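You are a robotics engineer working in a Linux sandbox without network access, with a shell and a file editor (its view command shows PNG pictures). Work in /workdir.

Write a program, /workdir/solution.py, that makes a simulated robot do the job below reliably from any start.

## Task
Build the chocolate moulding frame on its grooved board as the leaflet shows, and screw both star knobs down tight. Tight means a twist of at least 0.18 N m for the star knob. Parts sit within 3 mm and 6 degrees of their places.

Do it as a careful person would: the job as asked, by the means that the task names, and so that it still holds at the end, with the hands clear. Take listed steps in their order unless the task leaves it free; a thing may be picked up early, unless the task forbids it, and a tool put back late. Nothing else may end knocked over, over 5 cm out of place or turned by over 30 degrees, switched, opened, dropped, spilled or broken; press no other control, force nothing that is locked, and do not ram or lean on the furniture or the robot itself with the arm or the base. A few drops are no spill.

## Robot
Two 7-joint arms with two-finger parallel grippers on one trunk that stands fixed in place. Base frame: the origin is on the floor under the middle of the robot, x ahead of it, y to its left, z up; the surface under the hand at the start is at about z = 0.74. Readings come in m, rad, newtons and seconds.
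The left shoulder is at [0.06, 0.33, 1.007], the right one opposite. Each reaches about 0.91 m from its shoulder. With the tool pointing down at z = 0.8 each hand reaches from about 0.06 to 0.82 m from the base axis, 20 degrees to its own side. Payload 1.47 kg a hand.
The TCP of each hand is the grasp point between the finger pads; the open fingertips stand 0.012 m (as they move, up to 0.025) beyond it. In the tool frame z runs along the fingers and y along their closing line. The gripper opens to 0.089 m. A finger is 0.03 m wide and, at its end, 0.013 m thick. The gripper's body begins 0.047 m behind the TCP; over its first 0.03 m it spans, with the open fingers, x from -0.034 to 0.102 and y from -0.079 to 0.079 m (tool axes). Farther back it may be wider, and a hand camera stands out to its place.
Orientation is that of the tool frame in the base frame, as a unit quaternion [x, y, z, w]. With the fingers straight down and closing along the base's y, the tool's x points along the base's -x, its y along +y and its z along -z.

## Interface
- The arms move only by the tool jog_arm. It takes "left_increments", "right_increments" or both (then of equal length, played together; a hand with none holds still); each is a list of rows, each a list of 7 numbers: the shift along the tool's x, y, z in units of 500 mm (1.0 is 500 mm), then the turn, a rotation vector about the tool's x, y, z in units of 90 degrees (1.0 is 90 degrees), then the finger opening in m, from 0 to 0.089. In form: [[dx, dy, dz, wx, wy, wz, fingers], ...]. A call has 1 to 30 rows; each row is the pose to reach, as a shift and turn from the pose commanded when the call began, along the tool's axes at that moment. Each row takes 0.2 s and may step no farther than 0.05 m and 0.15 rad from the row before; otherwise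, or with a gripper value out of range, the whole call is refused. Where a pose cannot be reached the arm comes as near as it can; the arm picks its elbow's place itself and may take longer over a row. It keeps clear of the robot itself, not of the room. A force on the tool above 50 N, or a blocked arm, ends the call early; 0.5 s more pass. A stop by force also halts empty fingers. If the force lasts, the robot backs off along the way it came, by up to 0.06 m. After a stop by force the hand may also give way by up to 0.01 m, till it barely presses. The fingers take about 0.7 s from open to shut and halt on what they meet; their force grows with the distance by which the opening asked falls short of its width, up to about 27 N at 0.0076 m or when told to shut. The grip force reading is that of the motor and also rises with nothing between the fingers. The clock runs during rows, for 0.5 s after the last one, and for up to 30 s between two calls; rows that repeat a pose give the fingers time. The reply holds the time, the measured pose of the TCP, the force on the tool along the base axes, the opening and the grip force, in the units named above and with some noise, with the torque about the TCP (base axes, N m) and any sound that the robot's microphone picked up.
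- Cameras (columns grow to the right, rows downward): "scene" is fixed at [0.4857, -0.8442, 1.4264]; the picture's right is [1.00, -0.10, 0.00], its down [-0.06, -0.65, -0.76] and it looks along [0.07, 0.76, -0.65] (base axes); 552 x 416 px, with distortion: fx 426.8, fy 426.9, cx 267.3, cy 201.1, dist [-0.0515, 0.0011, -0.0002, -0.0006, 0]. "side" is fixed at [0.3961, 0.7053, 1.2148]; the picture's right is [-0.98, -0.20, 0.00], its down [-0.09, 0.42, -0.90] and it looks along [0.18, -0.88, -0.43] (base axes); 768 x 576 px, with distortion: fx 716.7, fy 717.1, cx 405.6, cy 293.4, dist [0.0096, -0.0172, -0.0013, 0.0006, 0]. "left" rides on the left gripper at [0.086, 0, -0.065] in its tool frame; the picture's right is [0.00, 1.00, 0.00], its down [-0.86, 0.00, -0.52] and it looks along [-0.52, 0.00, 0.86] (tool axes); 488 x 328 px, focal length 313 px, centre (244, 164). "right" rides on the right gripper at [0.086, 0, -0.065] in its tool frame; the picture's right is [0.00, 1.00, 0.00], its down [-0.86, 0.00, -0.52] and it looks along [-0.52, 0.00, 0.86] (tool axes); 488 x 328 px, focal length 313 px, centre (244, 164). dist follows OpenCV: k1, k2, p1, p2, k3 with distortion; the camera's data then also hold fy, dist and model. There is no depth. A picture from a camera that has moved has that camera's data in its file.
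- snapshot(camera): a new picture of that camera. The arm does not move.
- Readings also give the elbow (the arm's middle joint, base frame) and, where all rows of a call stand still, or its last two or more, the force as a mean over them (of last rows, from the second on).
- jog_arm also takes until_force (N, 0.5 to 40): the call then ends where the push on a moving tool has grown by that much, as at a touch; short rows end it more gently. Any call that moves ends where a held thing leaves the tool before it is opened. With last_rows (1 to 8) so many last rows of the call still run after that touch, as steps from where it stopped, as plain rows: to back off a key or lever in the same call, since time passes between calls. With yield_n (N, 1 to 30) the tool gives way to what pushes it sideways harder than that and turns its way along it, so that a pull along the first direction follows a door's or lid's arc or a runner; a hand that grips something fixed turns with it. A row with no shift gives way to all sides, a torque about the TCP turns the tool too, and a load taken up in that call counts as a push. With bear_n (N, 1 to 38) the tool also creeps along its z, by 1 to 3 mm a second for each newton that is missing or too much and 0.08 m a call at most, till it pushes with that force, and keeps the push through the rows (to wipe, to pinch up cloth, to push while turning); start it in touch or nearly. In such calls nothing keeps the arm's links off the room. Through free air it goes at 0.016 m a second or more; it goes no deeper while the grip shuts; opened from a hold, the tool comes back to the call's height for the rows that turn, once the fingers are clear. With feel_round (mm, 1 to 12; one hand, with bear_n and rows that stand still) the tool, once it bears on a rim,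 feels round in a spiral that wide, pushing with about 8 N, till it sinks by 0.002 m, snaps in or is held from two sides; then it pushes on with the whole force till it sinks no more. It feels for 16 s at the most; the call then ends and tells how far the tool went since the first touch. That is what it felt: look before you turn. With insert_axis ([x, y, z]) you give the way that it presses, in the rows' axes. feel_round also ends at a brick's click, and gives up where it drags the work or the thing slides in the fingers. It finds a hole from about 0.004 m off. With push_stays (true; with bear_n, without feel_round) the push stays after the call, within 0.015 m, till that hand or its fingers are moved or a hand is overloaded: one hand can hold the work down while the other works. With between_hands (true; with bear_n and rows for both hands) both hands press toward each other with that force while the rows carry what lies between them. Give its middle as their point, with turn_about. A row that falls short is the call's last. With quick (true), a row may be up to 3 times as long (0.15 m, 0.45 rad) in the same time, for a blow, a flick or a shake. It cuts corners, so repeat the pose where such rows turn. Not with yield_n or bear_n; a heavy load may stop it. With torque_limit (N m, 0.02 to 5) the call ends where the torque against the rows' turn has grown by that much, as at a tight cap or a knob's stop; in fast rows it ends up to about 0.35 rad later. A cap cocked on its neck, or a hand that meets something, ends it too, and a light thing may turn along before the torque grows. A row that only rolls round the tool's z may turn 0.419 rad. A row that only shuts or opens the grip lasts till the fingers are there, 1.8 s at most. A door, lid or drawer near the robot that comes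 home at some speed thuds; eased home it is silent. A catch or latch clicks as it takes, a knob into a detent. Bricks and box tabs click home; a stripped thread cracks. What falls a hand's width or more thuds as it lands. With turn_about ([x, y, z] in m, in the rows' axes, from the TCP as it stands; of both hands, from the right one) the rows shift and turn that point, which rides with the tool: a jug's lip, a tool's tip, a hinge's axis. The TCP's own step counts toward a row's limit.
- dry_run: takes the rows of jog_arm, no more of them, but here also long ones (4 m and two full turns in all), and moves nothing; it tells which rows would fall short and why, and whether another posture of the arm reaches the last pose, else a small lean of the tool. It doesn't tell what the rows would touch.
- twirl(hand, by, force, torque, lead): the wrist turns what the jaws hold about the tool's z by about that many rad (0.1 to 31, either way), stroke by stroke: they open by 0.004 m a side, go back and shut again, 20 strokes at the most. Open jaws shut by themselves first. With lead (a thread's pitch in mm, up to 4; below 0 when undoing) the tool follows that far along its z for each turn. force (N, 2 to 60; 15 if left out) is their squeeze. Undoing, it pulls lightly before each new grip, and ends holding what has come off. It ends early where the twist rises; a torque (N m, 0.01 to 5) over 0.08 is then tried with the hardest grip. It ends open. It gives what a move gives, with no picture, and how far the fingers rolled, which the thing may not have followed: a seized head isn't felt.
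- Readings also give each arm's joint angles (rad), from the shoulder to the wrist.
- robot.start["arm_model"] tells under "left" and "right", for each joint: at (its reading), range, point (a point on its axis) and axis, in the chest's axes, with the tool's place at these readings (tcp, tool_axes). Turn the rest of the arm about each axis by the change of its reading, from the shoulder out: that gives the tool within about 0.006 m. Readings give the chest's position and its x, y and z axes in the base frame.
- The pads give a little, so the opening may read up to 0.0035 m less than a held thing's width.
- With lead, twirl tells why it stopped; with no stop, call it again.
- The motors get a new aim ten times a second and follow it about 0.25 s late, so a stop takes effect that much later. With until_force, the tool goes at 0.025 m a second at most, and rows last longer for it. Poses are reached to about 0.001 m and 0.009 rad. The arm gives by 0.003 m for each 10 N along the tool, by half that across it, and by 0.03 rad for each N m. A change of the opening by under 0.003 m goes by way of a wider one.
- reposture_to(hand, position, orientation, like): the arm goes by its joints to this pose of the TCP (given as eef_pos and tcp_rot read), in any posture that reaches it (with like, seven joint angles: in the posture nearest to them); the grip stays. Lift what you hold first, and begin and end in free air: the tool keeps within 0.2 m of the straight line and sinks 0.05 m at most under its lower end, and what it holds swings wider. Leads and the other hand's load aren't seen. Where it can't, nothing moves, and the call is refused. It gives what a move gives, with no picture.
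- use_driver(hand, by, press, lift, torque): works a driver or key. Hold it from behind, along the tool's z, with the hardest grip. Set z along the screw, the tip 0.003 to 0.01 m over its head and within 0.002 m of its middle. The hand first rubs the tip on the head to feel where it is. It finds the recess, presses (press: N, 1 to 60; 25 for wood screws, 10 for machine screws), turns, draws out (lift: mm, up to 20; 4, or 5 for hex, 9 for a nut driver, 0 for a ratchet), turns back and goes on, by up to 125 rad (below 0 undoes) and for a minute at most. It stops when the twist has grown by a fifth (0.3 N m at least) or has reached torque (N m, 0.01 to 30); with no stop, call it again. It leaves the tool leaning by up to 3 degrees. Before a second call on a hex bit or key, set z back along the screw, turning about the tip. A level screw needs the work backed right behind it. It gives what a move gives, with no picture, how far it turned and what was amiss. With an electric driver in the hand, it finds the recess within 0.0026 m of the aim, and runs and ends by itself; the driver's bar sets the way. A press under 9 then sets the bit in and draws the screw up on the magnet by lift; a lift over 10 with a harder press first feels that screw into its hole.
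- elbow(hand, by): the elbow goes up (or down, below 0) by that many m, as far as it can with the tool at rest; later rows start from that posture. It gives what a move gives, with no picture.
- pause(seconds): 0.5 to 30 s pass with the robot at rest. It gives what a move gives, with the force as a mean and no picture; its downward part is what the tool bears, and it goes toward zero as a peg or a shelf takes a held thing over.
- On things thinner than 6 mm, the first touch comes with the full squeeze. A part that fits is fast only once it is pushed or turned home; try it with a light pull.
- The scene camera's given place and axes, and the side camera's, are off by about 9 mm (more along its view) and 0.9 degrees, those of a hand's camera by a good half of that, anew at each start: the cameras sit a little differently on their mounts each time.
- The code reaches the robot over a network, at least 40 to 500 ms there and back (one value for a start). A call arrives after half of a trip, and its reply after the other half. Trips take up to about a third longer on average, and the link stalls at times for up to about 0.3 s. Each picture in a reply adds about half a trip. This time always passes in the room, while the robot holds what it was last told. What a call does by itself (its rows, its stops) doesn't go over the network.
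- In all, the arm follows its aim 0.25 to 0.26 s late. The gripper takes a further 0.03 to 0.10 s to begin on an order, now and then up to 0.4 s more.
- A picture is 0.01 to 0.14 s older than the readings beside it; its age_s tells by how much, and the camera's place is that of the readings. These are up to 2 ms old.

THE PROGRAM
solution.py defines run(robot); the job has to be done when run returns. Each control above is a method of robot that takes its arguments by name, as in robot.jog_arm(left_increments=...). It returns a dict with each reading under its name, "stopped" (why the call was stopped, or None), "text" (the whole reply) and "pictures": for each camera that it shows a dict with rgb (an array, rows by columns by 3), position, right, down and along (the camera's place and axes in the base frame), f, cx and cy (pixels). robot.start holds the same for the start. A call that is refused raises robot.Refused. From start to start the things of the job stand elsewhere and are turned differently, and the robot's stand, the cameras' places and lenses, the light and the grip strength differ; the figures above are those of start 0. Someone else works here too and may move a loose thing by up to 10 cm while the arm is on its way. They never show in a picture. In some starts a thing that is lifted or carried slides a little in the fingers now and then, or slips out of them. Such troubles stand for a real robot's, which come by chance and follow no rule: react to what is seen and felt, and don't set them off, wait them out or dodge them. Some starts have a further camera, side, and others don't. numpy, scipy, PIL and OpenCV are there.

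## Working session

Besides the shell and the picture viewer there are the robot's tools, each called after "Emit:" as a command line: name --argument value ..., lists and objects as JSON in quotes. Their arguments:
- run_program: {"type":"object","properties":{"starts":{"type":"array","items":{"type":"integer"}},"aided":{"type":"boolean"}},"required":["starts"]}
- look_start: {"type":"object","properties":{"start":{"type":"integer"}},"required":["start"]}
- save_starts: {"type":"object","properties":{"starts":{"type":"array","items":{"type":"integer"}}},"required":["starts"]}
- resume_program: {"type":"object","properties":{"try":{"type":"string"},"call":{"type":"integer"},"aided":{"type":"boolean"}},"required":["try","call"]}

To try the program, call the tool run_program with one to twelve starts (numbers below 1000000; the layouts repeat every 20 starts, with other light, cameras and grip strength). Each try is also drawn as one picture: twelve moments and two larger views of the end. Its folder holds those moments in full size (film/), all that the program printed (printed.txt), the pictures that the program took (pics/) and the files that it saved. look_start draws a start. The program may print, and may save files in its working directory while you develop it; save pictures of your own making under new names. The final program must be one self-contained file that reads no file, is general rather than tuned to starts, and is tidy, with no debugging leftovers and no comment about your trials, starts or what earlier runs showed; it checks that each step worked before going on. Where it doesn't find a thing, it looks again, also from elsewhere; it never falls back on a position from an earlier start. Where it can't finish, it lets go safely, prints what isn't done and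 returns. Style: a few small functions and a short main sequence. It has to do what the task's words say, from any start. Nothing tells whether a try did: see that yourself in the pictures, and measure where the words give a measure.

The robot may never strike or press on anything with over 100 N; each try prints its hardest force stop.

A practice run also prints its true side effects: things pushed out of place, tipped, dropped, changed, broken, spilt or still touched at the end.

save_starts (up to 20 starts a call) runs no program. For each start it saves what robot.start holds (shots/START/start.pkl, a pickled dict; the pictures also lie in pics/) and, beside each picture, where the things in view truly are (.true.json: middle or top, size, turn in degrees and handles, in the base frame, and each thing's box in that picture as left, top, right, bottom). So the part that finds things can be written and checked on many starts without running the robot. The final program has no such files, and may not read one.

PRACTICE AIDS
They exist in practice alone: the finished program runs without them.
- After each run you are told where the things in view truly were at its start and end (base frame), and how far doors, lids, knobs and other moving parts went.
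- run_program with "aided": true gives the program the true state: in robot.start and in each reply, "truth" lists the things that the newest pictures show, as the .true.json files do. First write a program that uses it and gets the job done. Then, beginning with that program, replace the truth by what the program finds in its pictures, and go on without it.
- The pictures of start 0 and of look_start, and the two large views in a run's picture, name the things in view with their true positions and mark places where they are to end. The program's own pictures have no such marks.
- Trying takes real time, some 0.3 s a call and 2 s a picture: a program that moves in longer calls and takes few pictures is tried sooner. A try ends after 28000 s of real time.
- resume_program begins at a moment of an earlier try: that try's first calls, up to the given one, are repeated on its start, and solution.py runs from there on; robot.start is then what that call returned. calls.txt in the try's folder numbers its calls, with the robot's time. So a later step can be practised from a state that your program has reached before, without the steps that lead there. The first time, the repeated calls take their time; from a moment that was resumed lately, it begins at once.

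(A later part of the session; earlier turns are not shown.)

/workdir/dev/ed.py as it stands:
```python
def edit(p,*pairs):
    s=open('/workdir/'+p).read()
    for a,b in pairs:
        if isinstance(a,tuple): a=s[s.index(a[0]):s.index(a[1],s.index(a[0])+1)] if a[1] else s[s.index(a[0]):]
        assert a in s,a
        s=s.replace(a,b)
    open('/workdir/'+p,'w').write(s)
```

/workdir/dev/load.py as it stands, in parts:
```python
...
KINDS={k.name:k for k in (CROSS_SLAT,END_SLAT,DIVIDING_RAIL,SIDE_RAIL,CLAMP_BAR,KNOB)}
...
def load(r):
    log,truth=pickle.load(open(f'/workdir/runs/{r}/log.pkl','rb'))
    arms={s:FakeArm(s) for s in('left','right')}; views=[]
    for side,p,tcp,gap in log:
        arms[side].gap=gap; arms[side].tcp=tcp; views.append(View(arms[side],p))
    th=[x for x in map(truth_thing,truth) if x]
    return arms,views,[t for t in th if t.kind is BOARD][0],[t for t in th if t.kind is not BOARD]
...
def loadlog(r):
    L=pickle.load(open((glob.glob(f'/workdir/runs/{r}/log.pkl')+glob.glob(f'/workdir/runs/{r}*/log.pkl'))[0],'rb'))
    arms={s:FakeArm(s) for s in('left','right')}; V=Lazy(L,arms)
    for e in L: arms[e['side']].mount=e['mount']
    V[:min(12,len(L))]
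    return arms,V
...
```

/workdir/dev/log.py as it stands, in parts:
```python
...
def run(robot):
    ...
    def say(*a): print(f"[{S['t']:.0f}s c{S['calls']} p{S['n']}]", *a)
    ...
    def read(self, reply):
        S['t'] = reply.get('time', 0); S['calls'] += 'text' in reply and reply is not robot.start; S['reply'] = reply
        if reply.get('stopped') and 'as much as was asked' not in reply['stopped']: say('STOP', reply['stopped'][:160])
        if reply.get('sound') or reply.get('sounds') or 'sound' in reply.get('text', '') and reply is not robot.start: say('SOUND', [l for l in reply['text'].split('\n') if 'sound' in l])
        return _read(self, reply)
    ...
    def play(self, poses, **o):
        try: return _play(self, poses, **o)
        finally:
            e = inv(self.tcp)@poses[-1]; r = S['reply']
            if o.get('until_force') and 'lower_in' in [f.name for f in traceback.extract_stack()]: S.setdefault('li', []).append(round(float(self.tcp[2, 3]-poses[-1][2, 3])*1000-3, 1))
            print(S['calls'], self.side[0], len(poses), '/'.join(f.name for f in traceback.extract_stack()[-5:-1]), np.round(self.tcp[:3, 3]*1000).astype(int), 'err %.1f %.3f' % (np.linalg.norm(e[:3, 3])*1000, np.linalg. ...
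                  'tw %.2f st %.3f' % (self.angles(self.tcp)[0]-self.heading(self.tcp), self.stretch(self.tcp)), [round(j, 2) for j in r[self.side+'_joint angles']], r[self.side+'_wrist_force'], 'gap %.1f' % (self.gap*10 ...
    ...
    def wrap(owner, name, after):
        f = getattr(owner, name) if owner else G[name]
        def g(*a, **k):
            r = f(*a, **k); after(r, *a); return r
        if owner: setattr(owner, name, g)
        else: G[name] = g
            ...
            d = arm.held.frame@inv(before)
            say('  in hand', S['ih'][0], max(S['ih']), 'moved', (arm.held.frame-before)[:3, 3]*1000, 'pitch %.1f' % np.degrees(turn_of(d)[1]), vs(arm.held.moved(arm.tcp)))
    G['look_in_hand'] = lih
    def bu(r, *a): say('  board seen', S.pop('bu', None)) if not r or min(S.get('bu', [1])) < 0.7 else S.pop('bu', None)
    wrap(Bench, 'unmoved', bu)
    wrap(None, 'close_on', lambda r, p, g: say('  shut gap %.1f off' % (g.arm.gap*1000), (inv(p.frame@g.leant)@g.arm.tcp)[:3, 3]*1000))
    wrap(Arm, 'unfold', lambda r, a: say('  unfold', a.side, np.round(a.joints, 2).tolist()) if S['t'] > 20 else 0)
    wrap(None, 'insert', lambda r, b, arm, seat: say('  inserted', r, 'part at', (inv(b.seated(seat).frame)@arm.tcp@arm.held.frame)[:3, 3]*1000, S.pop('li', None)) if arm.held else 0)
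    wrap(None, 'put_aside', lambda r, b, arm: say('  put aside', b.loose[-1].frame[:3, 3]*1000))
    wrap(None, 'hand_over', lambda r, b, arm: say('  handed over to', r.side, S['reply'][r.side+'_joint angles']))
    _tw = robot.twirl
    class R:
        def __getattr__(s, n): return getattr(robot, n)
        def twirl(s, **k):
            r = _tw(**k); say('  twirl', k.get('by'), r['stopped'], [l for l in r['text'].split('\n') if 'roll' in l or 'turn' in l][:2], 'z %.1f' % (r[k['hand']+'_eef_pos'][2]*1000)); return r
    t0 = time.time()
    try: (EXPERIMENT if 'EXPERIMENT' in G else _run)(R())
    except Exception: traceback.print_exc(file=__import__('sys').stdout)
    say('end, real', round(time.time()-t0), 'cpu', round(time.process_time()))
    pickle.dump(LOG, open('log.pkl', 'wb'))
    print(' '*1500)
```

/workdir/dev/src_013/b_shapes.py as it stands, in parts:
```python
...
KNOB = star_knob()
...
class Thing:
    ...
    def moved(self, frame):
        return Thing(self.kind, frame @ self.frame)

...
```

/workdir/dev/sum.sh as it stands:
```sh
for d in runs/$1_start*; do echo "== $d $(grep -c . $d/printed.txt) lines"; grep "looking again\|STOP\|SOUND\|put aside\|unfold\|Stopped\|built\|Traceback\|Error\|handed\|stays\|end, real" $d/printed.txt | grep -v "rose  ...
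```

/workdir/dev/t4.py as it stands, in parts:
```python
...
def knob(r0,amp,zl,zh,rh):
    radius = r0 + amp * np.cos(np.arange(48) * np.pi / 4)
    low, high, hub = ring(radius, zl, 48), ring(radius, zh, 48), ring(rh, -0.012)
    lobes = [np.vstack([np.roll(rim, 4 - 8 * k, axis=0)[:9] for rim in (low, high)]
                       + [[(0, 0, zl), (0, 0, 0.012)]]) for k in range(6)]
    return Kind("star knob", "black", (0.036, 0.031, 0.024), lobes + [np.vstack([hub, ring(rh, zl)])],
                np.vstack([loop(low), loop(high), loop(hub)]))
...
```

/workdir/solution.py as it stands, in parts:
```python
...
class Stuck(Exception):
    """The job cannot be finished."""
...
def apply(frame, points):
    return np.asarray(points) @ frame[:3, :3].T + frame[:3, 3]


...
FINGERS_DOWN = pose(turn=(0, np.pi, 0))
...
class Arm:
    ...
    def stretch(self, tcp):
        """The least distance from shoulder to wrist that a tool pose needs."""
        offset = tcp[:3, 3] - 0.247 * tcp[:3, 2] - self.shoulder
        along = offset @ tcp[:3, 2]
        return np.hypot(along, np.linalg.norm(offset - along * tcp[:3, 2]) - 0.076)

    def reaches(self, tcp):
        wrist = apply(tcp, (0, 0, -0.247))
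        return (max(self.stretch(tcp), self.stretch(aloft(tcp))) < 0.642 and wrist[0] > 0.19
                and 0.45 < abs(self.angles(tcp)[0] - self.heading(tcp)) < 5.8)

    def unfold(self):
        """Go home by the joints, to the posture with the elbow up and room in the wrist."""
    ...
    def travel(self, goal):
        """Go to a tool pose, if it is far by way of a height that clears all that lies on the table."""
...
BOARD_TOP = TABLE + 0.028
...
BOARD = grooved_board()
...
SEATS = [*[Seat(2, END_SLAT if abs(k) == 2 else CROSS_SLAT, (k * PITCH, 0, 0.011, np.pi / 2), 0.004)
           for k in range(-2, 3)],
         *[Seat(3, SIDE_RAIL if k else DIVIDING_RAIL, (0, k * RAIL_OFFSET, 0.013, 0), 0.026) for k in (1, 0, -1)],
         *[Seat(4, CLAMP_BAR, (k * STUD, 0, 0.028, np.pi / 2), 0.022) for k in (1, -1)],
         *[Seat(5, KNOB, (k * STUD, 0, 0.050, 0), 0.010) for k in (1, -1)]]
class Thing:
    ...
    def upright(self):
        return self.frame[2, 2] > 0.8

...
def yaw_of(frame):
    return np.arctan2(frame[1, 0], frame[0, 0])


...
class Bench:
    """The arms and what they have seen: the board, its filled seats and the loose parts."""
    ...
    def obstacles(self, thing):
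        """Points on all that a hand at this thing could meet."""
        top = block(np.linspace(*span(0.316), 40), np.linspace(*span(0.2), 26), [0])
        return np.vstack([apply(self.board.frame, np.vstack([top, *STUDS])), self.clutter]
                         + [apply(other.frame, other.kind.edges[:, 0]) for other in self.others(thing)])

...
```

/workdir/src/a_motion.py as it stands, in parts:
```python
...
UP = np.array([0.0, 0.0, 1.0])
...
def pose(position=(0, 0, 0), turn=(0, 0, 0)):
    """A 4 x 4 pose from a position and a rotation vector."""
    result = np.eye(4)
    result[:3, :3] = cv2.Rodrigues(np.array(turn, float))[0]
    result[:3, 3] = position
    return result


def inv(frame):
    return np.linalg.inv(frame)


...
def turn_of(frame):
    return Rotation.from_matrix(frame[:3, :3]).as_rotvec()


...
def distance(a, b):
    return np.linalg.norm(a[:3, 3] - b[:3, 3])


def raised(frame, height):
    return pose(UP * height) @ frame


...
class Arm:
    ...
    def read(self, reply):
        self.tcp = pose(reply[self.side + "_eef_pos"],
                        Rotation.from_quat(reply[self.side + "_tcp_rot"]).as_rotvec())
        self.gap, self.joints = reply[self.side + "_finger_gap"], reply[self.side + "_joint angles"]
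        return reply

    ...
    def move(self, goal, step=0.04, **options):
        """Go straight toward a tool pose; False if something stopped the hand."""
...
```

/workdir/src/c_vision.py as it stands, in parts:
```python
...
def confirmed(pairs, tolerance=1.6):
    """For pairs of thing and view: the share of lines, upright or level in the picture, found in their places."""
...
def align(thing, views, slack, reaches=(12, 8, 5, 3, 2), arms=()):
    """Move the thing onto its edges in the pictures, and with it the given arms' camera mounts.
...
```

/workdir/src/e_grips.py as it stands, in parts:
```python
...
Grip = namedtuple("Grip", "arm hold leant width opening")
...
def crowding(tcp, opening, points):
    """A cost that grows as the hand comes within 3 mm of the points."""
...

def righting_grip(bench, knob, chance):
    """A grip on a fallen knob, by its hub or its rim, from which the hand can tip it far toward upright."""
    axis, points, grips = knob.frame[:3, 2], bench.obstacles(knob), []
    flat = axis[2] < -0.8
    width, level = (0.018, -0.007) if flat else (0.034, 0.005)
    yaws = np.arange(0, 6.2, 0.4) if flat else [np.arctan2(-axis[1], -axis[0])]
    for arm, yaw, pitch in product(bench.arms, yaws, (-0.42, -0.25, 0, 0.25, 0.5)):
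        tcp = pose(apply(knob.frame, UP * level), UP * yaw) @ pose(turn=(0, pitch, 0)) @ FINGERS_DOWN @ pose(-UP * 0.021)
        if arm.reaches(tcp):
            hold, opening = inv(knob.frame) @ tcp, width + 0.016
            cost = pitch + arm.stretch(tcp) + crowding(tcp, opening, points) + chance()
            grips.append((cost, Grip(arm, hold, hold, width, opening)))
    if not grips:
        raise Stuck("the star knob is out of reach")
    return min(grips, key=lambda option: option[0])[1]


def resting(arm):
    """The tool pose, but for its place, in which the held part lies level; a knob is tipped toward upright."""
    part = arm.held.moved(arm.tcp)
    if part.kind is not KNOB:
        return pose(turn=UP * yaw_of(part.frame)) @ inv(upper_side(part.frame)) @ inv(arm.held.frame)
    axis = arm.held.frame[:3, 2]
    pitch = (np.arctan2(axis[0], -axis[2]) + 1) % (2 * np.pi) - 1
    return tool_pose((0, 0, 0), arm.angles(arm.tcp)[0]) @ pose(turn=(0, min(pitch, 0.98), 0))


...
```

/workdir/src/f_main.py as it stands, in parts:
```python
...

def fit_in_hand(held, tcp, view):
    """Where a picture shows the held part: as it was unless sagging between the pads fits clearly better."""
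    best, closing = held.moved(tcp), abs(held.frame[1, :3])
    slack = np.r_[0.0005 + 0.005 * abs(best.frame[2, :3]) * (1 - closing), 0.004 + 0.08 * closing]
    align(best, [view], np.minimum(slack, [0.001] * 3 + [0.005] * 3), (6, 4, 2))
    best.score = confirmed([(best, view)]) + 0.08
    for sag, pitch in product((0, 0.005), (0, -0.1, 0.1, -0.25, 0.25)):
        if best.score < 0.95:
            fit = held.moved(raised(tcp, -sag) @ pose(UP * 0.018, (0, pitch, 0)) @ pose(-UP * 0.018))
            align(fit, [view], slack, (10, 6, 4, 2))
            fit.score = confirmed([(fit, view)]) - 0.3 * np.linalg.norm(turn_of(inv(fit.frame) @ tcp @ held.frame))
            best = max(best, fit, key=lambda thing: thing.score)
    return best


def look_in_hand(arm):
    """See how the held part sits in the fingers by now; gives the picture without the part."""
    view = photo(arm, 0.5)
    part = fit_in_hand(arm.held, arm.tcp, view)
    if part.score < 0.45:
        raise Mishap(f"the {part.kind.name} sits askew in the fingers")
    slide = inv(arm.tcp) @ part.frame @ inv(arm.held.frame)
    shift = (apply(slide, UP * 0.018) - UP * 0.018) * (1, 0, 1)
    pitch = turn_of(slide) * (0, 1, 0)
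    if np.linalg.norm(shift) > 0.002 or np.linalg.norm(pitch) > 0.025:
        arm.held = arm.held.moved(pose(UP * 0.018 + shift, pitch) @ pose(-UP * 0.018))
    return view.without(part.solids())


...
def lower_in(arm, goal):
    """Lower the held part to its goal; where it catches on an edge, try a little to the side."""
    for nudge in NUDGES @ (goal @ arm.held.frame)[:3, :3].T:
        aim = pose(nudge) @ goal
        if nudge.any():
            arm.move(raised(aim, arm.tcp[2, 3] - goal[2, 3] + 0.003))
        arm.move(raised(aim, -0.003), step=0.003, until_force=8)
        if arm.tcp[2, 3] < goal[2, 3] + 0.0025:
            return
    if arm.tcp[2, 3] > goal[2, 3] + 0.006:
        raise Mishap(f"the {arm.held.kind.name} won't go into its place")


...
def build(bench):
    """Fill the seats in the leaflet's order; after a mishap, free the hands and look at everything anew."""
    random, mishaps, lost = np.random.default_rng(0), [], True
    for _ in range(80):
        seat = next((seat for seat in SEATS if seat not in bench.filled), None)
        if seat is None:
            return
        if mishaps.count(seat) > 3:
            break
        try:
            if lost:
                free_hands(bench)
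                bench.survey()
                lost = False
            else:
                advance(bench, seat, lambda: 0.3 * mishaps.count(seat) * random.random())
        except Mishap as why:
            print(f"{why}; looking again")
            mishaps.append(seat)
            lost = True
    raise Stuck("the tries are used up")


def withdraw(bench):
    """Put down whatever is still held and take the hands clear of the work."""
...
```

```bash
cd /workdir && export OMP_NUM_THREADS=1 OPENBLAS_NUM_THREADS=1 && sed -i 's/,vs)$/,vs,b.board)/' dev/t9.py && cat dev/t11.py && cat > dev/t14.py <<'E'
# in-hand replay: prints only what moved or is off
exec(open('dev/load.py').read())
n=0;S=[]
for r in sys.argv[1:]:
    arms,V=loadlog(r); prev=None
    for i,e in enumerate(V.L):
        if not e['held']: continue
        v=V[i]; h=Thing(KINDS[e['held'][0]],e['held'][1])
        if V.L[i-1]['held'] and V.L[i-1]['side']==e['side']: h=prev
        class A: held=h; tcp=e['tcp']
        photo=lambda arm,scale: v
        _f=fit_in_hand
        try: look_in_hand(A)
        except Mishap as m: print(r,i,m)
        prev=A.held; f=prev.moved(A.tcp)
        T=[t for t in v.truth if t.kind is f.kind]
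        if not T: continue
        t=min(T,key=lambda t:distance(t.frame,f.frame)); err=(f.frame[:3,3]-t.frame[:3,3])@f.frame[:3,:3]*1000; n+=1; S.append(err)
        if prev is not h or np.abs(err).max()>1.6: print(r,e['call'],f.kind.name,'moved',(prev.frame-h.frame)[:3,3]*1000,'%.1f'%np.degrees(turn_of(prev.frame@inv(h.frame))[1]),'err',err,'tilt %.0f/%.0f'%tuple(np.degrees(np.arccos(np.minimum([f.frame[2,2],t.frame[2,2]],1)))))
print(n,np.median(np.abs(S),0))
E
(python3 dev/t14.py 013_start1 013_start10 013_start17 012_start10 012_start1 012_start17 > /tmp/a.txt 2>&1 &) ; python3 dev/t14.py 013_start3 013_start9 013_start19 012_start3 012_start5; sleep 5; cat /tmp/a.txt
```

```text
# replay all surveys' detection against the truth (first survey of each log, or all with 'a')
exec(open('/workdir/dev/load.py').read())
for r in sys.argv[2:]:
    arms,V=loadlog(r); idx=[i for i,e in enumerate(V.L) if 'sweep' in e['why']]
    for k in range(0,len(idx) if 'a' in sys.argv[1] else 1,12):
        ov=[V[i] for i in idx[k:k+12]]; th={}
        for v in ov:
            for t in v.truth: th[(t.kind.name,*np.round(t.frame[:3,3]*100))]=t
        th=list(th.values()); b=[t for t in th if t.kind is BOARD][0]
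        seated=[t for t in th if t.kind is not BOARD and t.frame[2,3]>0.775]; loose=[t for t in th if t.kind is not BOARD and t not in seated]
        t0=time.time(); found=detect(dict.fromkeys(t.kind for t in loose),[v.without([s for t in seated for s in t.solids()]) for v in ov]); out=[]
        for u in found:
            m=[t for t in loose if t.kind is u.kind and distance(t.frame,u.frame)<0.015]
            if m: loose.remove(m[0])
            out.append(f"{''.join(w[0] for w in u.kind.name.split())}{u.score:.2f}"+(('' if u.upright()==m[0].upright() else '!POSTURE') if m else '!F'))
        print(r,idx[k],' '.join(out),'MISSED' if loose else '',*[t.kind.name for t in loose],'%.0fs'%(time.time()-t0))
013_start3 61 end slat moved [0. 0. 0.] 0.0 err [ 0.01  0.34 -2.36] tilt 0/0
013_start3 122 cross slat moved [-0.06  0.    2.93] 0.8 err [-0.45 -0.2  -3.27] tilt 1/1
013_start3 124 cross slat moved [0. 0. 0.] 0.0 err [ 0.3   0.15 -3.93] tilt 1/1
013_start3 182 end slat moved [0. 0. 0.] 0.0 err [ 0.42 -0.19 -2.4 ] tilt 0/1
013_start3 215 side rail moved [-0.27  0.   -0.87] -2.8 err [0.32 0.09 0.31] tilt 3/0
013_start9 163 cross slat moved [-0.18  0.    1.82] -0.4 err [-0.2  -0.11 -2.58] tilt 0/1
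013_start9 165 cross slat moved [0. 0. 0.] 0.0 err [ 0.21 -0.07 -2.48] tilt 0/1
013_start9 195 end slat moved [-0.11  0.    2.73] 0.8 err [-0.02  0.05 -2.99] tilt 1/0
013_start9 256 dividing rail moved [-0.15  0.   -9.48] -4.2 err [ 1.46 -0.09  9.23] tilt 4/0
013_start9 393 star knob moved [0. 0. 0.] 0.0 err [ 0.53 -0.34 -1.82] tilt 0/1
013_start19 129 cross slat moved [-0.68  0.    1.45] -2.2 err [ 0.42 -0.1  -2.19] tilt 2/1
013_start19 131 cross slat moved [0. 0. 0.] 0.0 err [ 0.62  0.24 -2.67] tilt 1/1
013_start19 231 side rail moved [0.02 0.   5.6 ] 3.7 err [ 0.15 -0.13  0.65] tilt 4/5
012_start3 61 end slat moved [0. 0. 0.] 0.0 err [ 1.85 -0.23 -0.66] tilt 0/0
012_start3 93 cross slat moved [-0.78  0.    1.47] -1.3 err [ 0.33 -0.14 -1.65] tilt 2/1
012_start3 120 cross slat moved [-0.06  0.    3.53] 0.9 err [ 0.86  0.21 -4.94] tilt 1/1
012_start3 122 cross slat moved [0. 0. 0.] -0.0 err [ 0.56 -0.01 -5.45] tilt 1/1
012_start3 154 cross slat moved [0. 0. 0.] 0.0 err [ 0.31 -0.02 -1.62] tilt 0/1
012_start3 183 end slat moved [-0.49  0.    3.28] 0.2 err [-0.43  0.08 -5.  ] tilt 0/0
012_start3 299 clamp bar moved [-0.75  0.    0.7 ] -4.2 err [-1.31  1.09 -1.5 ] tilt 4/18
012_start5 219 cross slat moved [-0.15  0.    3.29] 2.6 err [-1.45 -0.04 -3.4 ] tilt 3/0
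012_start5 222 cross slat moved [0. 0. 0.] 0.0 err [-1.15 -0.33 -3.52] tilt 3/0
012_start5 286 cross slat moved [-0.21  0.    1.6 ] 3.2 err [ 1.42 -0.27 -2.98] tilt 3/1
012_start5 288 cross slat moved [0. 0. 0.] 0.0 err [ 1.24 -0.08 -2.67] tilt 3/1
012_start5 353 cross slat moved [0.07 0.   1.81] 0.5 err [-0.76  0.13 -0.94] tilt 1/1
012_start5 517 side rail moved [0. 0. 0.] 0.0 err [-1.98 -0.62 -1.45] tilt 0/1
120 [0.45 0.25 0.66]
013_start1 162 cross slat moved [-0.02  0.    1.21] 2.6 err [-0.22  0.08  1.07] tilt 3/4
013_start10 59 end slat moved [-0.57  0.    3.1 ] 2.1 err [-0.65 -0.   -0.32] tilt 2/3
013_start10 118 cross slat moved [-0.05  0.    2.2 ] 3.5 err [-0.73  0.22 -0.37] tilt 3/4
013_start10 421 side rail moved [0. 0. 0.] 0.0 err [ 2.02 -0.22 -0.79] tilt 45/42
013_start10 434 side rail moved [0. 0. 0.] 0.0 err [ 1.82 -0.56 -1.79] tilt 0/1
013_start10 436 side rail moved [0.43 0.   1.7 ] -0.5 err [ 1.65 -0.35 -3.6 ] tilt 0/1
013_start10 465 dividing rail moved [0. 0. 0.] 0.0 err [ 0.4  -0.29 -2.21] tilt 0/1
013_start17 97 cross slat moved [-0.08  0.   -0.36] 1.6 err [-0.61  0.14 -0.33] tilt 2/1
013_start17 297 side rail moved [0. 0. 0.] 0.0 err [-0.03 -0.46 -2.  ] tilt 0/1
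013_start17 528 star knob moved [-0.48  0.   -0.23] -6.5 err [1.36 0.11 1.18] tilt 6/18
012_start10 58 end slat moved [0. 0. 0.] 0.0 err [-1.47 -0.18 -2.5 ] tilt 0/1
012_start10 60 end slat moved [0.08 0.   3.43] 3.6 err [-1.38  0.42 -1.8 ] tilt 4/4
012_start10 112 end slat moved [0. 0. 0.] 0.0 err [ 0.74 -0.55 -1.72] tilt 0/0
012_start10 242 end slat moved [-0.72  0.    2.08] -0.6 err [ 1.38  0.01 -2.74] tilt 1/1
012_start10 300 dividing rail moved [0. 0. 0.] 0.0 err [ 0.67  0.42 -1.65] tilt 0/0
012_start10 356 dividing rail moved [0.06 0.   1.53] 2.0 err [-0.33  1.    4.75] tilt 2/4
012_start10 358 dividing rail moved [0. 0. 0.] 0.0 err [ 0.48 -0.32  5.17] tilt 0/2
012_start10 386 side rail moved [0. 0. 0.] 0.0 err [ 0.83  0.17 -1.99] tilt 1/1
012_start10 388 side rail moved [-0.27  0.   -0.86] 1.4 err [ 1.05 -0.5  -1.49] tilt 1/0
012_start1 63 end slat moved [-0.07  0.    3.6 ] 3.0 err [ 1.2   0.13 -1.29] tilt 3/4
012_start1 65 end slat moved [0. 0. 0.] 0.0 err [ 1.9  -0.24 -1.22] tilt 0/0
012_start1 120 cross slat moved [ 1.65  0.   10.1 ] -0.6 err [-1.56 -0.04  1.34] tilt 0/1
012_start17 63 end slat moved [-0.13  0.   -0.44] 1.7 err [-1.25  0.57  1.38] tilt 2/0
012_start17 65 end slat moved [0. 0. 0.] 0.0 err [-2.11  0.32  1.49] tilt 2/0
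012_start17 97 cross slat moved [-0.06  0.    2.43] 1.7 err [ 0.61 -0.18 -1.92] tilt 2/0
012_start17 164 cross slat moved [0. 0. 0.] 0.0 err [ 0.04  0.32 -1.74] tilt 0/1
012_start17 295 side rail moved [0. 0. 0.] 0.0 err [ 1.76 -0.22  0.56] tilt 0/0
012_start17 494 dividing rail moved [0. 0. 0.] 0.0 err [ 1.73 -0.02 -0.76] tilt 0/1
012_start17 553 clamp bar moved [-0.08  0.   -3.08] -0.7 err [2.24 0.33 2.7 ] tilt 1/1
012_start17 555 clamp bar moved [0. 0. 0.] 0.0 err [ 1.64 -0.52  2.39] tilt 1/1
012_start17 634 clamp bar moved [0. 0. 0.] 0.0 err [-0.2  -0.17  1.94] tilt 0/2
129 [0.61 0.25 0.63]
```

```bash
cd /workdir && export OMP_NUM_THREADS=1 OPENBLAS_NUM_THREADS=1 && cat > /tmp/e3.py <<'E'
exec(open('dev/ed.py').read())
edit('src/f_main.py',
(('def fit_in_hand(held','def look_in_hand'), '''def fit_in_hand(held, tcp, view):
    """Where a picture shows the held part: as it was unless sagging between the pads fits clearly better."""
    best, was, closing = held.moved(tcp), tcp @ held.frame, abs(held.frame[1, :3])
    slack = np.r_[0.0005 + 0.005 * abs(was[2, :3]) * (1 - closing), 0.004 + 0.08 * closing]
    align(best, [view], np.minimum(slack, [0.001] * 3 + [0.005] * 3), (6, 4, 2))
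    best.score = confirmed([(best, view)]) + 0.1
    for sag, pitch in product((0, 0.005), (0, -0.1, 0.1, -0.25, 0.25)):
        if best.score < 0.95:
            fit = held.moved(raised(tcp, -sag) @ pose(UP * 0.018, (0, pitch, 0)) @ pose(-UP * 0.018))
            align(fit, [view], slack, (10, 6, 4, 2))
            unlikely = 0.3 * np.linalg.norm(turn_of(inv(fit.frame) @ was)) + 20 * max((fit.frame - was)[2, 3], 0)
            fit.score = confirmed([(fit, view)]) - unlikely
            best = max(best, fit, key=lambda thing: thing.score)
    return best


'''),
('''        arm.move(raised(aim, -0.003), step=0.003, until_force=8)''','''        arm.move(raised(aim, -0.006), step=0.003, until_force=8)'''))
edit('dev/log.py',('*1000-3, 1)','*1000-6, 1)'))
edit('dev/t11.py',("for v in ov]); out=[]","for v in ov],b); out=[]"),("t.frame[2,3]>0.775]","t.frame[2,3]>0.775 and not (t.kind is KNOB and t.frame[2,3]<0.81)]"),("if m else '!F'))","if m else '!F')+(str(np.round(u.frame[2,2:]*[1,1000],1)) if u.kind is KNOB else ''))"),
 ("range(0,len(idx) if 'a' in sys.argv[1] else 1,12)","(range(0,len(idx) if 'a' in sys.argv[1] else 1,12) if 'l' not in sys.argv[1] else range(len(idx)-36,len(idx),12))"))
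E
python3 /tmp/e3.py; (python3 dev/t11.py l 013_start3 013_start17 013_start19 > /tmp/a.txt 2>&1 &); python3 dev/t6.py 0 1 5 10 12 17 19 3; sleep 20; cat /tmp/a.txt
```

```text
0 es:r30 | cs:l-30 | cs:l30 | cs:l30 | es:l30 | sr:r80 | dr:r80 | sr:r79 p0.15 L0.06 | cb:r0 tight | cb:r0 | sk:r-0 | sk:r0 3.4
1 es:r28 p0.30 | cs:l30 | cs:l30 | cs:l30 | es:l30 | sr:r80 | dr:r80 | sr:r27 L0.12 RELAY | cb:r0 | cb:r0 | sk:r-0 | sk:r0 3.9
5 es:l-30 p-0.15 turn1.7 | cs:l-30 | cs:l30 | cs:l30 | es:l30 | sr:r80 | dr:r80 L0.12 | sr:l25 p0.30 L0.36 | cb:r0 | cb:r0 | sk:r0 L0.06 | sk:r-0 4.1
10 es:l30 | cs:l30 | cs:l30 | cs:l30 | es:l30 | sr:l80 | dr:l79 p0.15 | sr:l80 L0.18 | cb:r0 | cb:r0 L0.06 turn1.7 | sk:r0 | sk:r0 5.0
12 es:l-30 | cs:l30 | cs:l30 | cs:l30 | es:l30 | sr:r80 | dr:r80 | sr:r80 L0.18 | cb:r30 | cb:r0 | sk:r0 | sk:r0 4.3
17 es:r-30 | cs:r-30 | cs:l-30 | cs:l30 | es:l30 | sr:r80 | dr:r79 p0.15 L0.06 | sr:r27 L0.30 | cb:r-0 | cb:r3 p-0.45 | sk:r0 | sk:r0 4.9
19 es:r30 | cs:r30 | cs:l-30 | cs:l30 turn1.9 | es:l30 | sr:r80 | dr:l79 p0.15 L0.24 | sr:r80 | cb:r0 | cb:r0 | sk:r0 | sk:r0 4.1
3 es:l30 | cs:l30 | cs:l30 | cs:l30 | es:l30 | sr:r80 | dr:r80 | sr:l79 p0.15 | cb:r0 L0.24 crowd0.2 | cb:r0 | sk:r0 | sk:r0 5.3
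013_start3 193 sk0.60!F[  1.  785.3] sk0.59!F[  1.  781.2] sk0.49[ -1. 775.] sk0.44!F[  0.4 756.9]  3s
013_start3 209 sk0.61!F[  0.3 760.5] sk0.56!F[  0.3 780.5] sk0.41!F[  0.4 751.1] sk0.36!F[ -1.  749.9] sk0.36[ -1.  773.5]  4s
013_start3 225 sk0.55!F[  0.3 782.9] sk0.36!F[  0.3 762.4] sk0.36!F[ -1.  764.4] sk0.33[  0.3 777.1]  3s
013_start17 102 sk0.80[  0.4 754. ] sk0.49!F[  0.2 751.2] sk0.40!F[  1.  805.9] sk0.39!F[ -1.  750.9]  3s
013_start17 128 sk0.84[ -1.  781.2] sk0.40!F[ -1.  751.2] sk0.37!F[  0.3 752.7]  2s
013_start17 145 sk0.82[ -1.  781.4] sk0.40!F[ -1.  752.6] sk0.36!F[ -1.  754.7]  2s
013_start19 140 sk0.60[ -1.  777.9] sk0.47!F[  1.  787.1] sk0.36!F[  0.3 755.9]  2s
013_start19 157 sk0.84[ -1.  779.5] sk0.51!F[  0.3 821.6] sk0.38!F[  0.3 806.7] sk0.34!F[ -1.  748.5]  3s
013_start19 174 sk0.64[  0.3 781.3] sk0.50!F[  1.  805.6] sk0.41!F[  1.  748.2]  2s
```

```bash
cd /workdir && cat > /tmp/e4.py <<'E'
exec(open('dev/ed.py').read())
edit('src/e_grips.py',
(('def righting_grip','def resting'), '''def righting_grip(bench, knob, chance):
    """A grip on a fallen knob, by its hub or its rim, from which the hand can tip it far toward upright."""
    axis, points, grips = knob.frame[:3, 2], bench.obstacles(knob), []
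    flat = axis[2] < -0.8
    width, level = (0.018, -0.007) if flat else (0.034, 0.005)
    yaws = yaw_of(bench.board.frame) + np.arange(16) * np.pi / 8 if flat else [np.arctan2(-axis[1], -axis[0])]
    for arm, yaw, pitch, play in product(bench.arms, yaws, (-0.42, -0.25, 0, 0.25, 0.5), (0.016, 0.008)):
        pads = pose(apply(knob.frame, UP * level), UP * yaw) @ pose(turn=(0, pitch, 0))
        tcp = pads @ FINGERS_DOWN @ pose(-UP * 0.021)
        if arm.reaches(tcp):
            hold = inv(knob.frame) @ tcp
            cost = pitch - 30 * play + arm.stretch(tcp) + crowding(tcp, width + play, points) + chance()
            grips.append((cost, Grip(arm, hold, hold, width, width + play)))
    if not grips:
        raise Stuck("the star knob is out of reach")
    return min(grips, key=lambda option: option[0])[1]


'''))
edit('src/f_main.py',('mishaps.count(seat) > 3','mishaps.count(seat) > 5'))
edit('dev/log.py',("""    wrap(None, 'put_aside'""","""    wrap(None, 'righting_grip', lambda g, b, p, c: say('  righting', g.arm.side, 'tool z', (p.frame@g.hold)[:3, 2]*10, 'open %.0f crowd %.1f' % (g.opening*1000, crowding(p.frame@g.hold, g.opening, b.obstacles(p)))))
    wrap(None, 'put_aside'"""),
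("if reply.get('stopped') and 'as much as was asked' not in reply['stopped']:","if reply.get('stopped') and not any(w in reply['stopped'] for w in ('as much as was asked', 'sank and bears', 'rose to the torque')):"),
("(EXPERIMENT if 'EXPERIMENT' in G else _run)","(EXPERIMENT if 'EXPERIMENT' in G and (robot.start['time'] > 50 or 'ALWAYS' in G) else _run)"))
E
python3 /tmp/e4.py; sed -i 's/\\|unfold//' dev/sum.sh; cat > dev/exp5.py <<'E'
def EXPERIMENT(robot):
    """resumed with empty hands: set mounts, board and filled seats, then go on building"""
    bench = Bench(robot)
    for arm, m in zip(bench.arms, MOUNTS):
        arm.mount = pose(np.array(m[:3])/1000, np.array(m[3:])/1000); arm.travel(arm.home); arm.unfold()
    t = [t for t in robot.snapshot(camera='scene')['truth'] if t['name'] == 'grooved board'][0]
    bench.board = Thing(BOARD, pose([*t['centre'][:2], BOARD_TOP], UP*np.radians(t['yaw'] % 180)))
    bench.filled = SEATS[:FILLED]
    try: build(bench); print('built')
    except (Mishap, Stuck) as why: print('Stopped', why)
    withdraw(bench)
E
(cat src/*.py dev/log.py dev/exp5.py; echo "MOUNTS=[[-2.6,-1.7,-9.7,-2,14,-0.3],[-2.4,-3.8,0.7,3.3,-2.6,6]]; FILLED=11") > solution.py; python3 -c "import ast;ast.parse(open('solution.py').read())"; sed -n 563,570p runs/013_start17/calls.txt
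```

```text
563 1195.1 s jog_arm
564 1215.5 s twirl
565 1217.6 s jog_arm
566 1219.7 s jog_arm
567 1221.9 s jog_arm
568 1224.8 s jog_arm
569 1225.1 s snapshot
570 1227.1 s jog_arm
```

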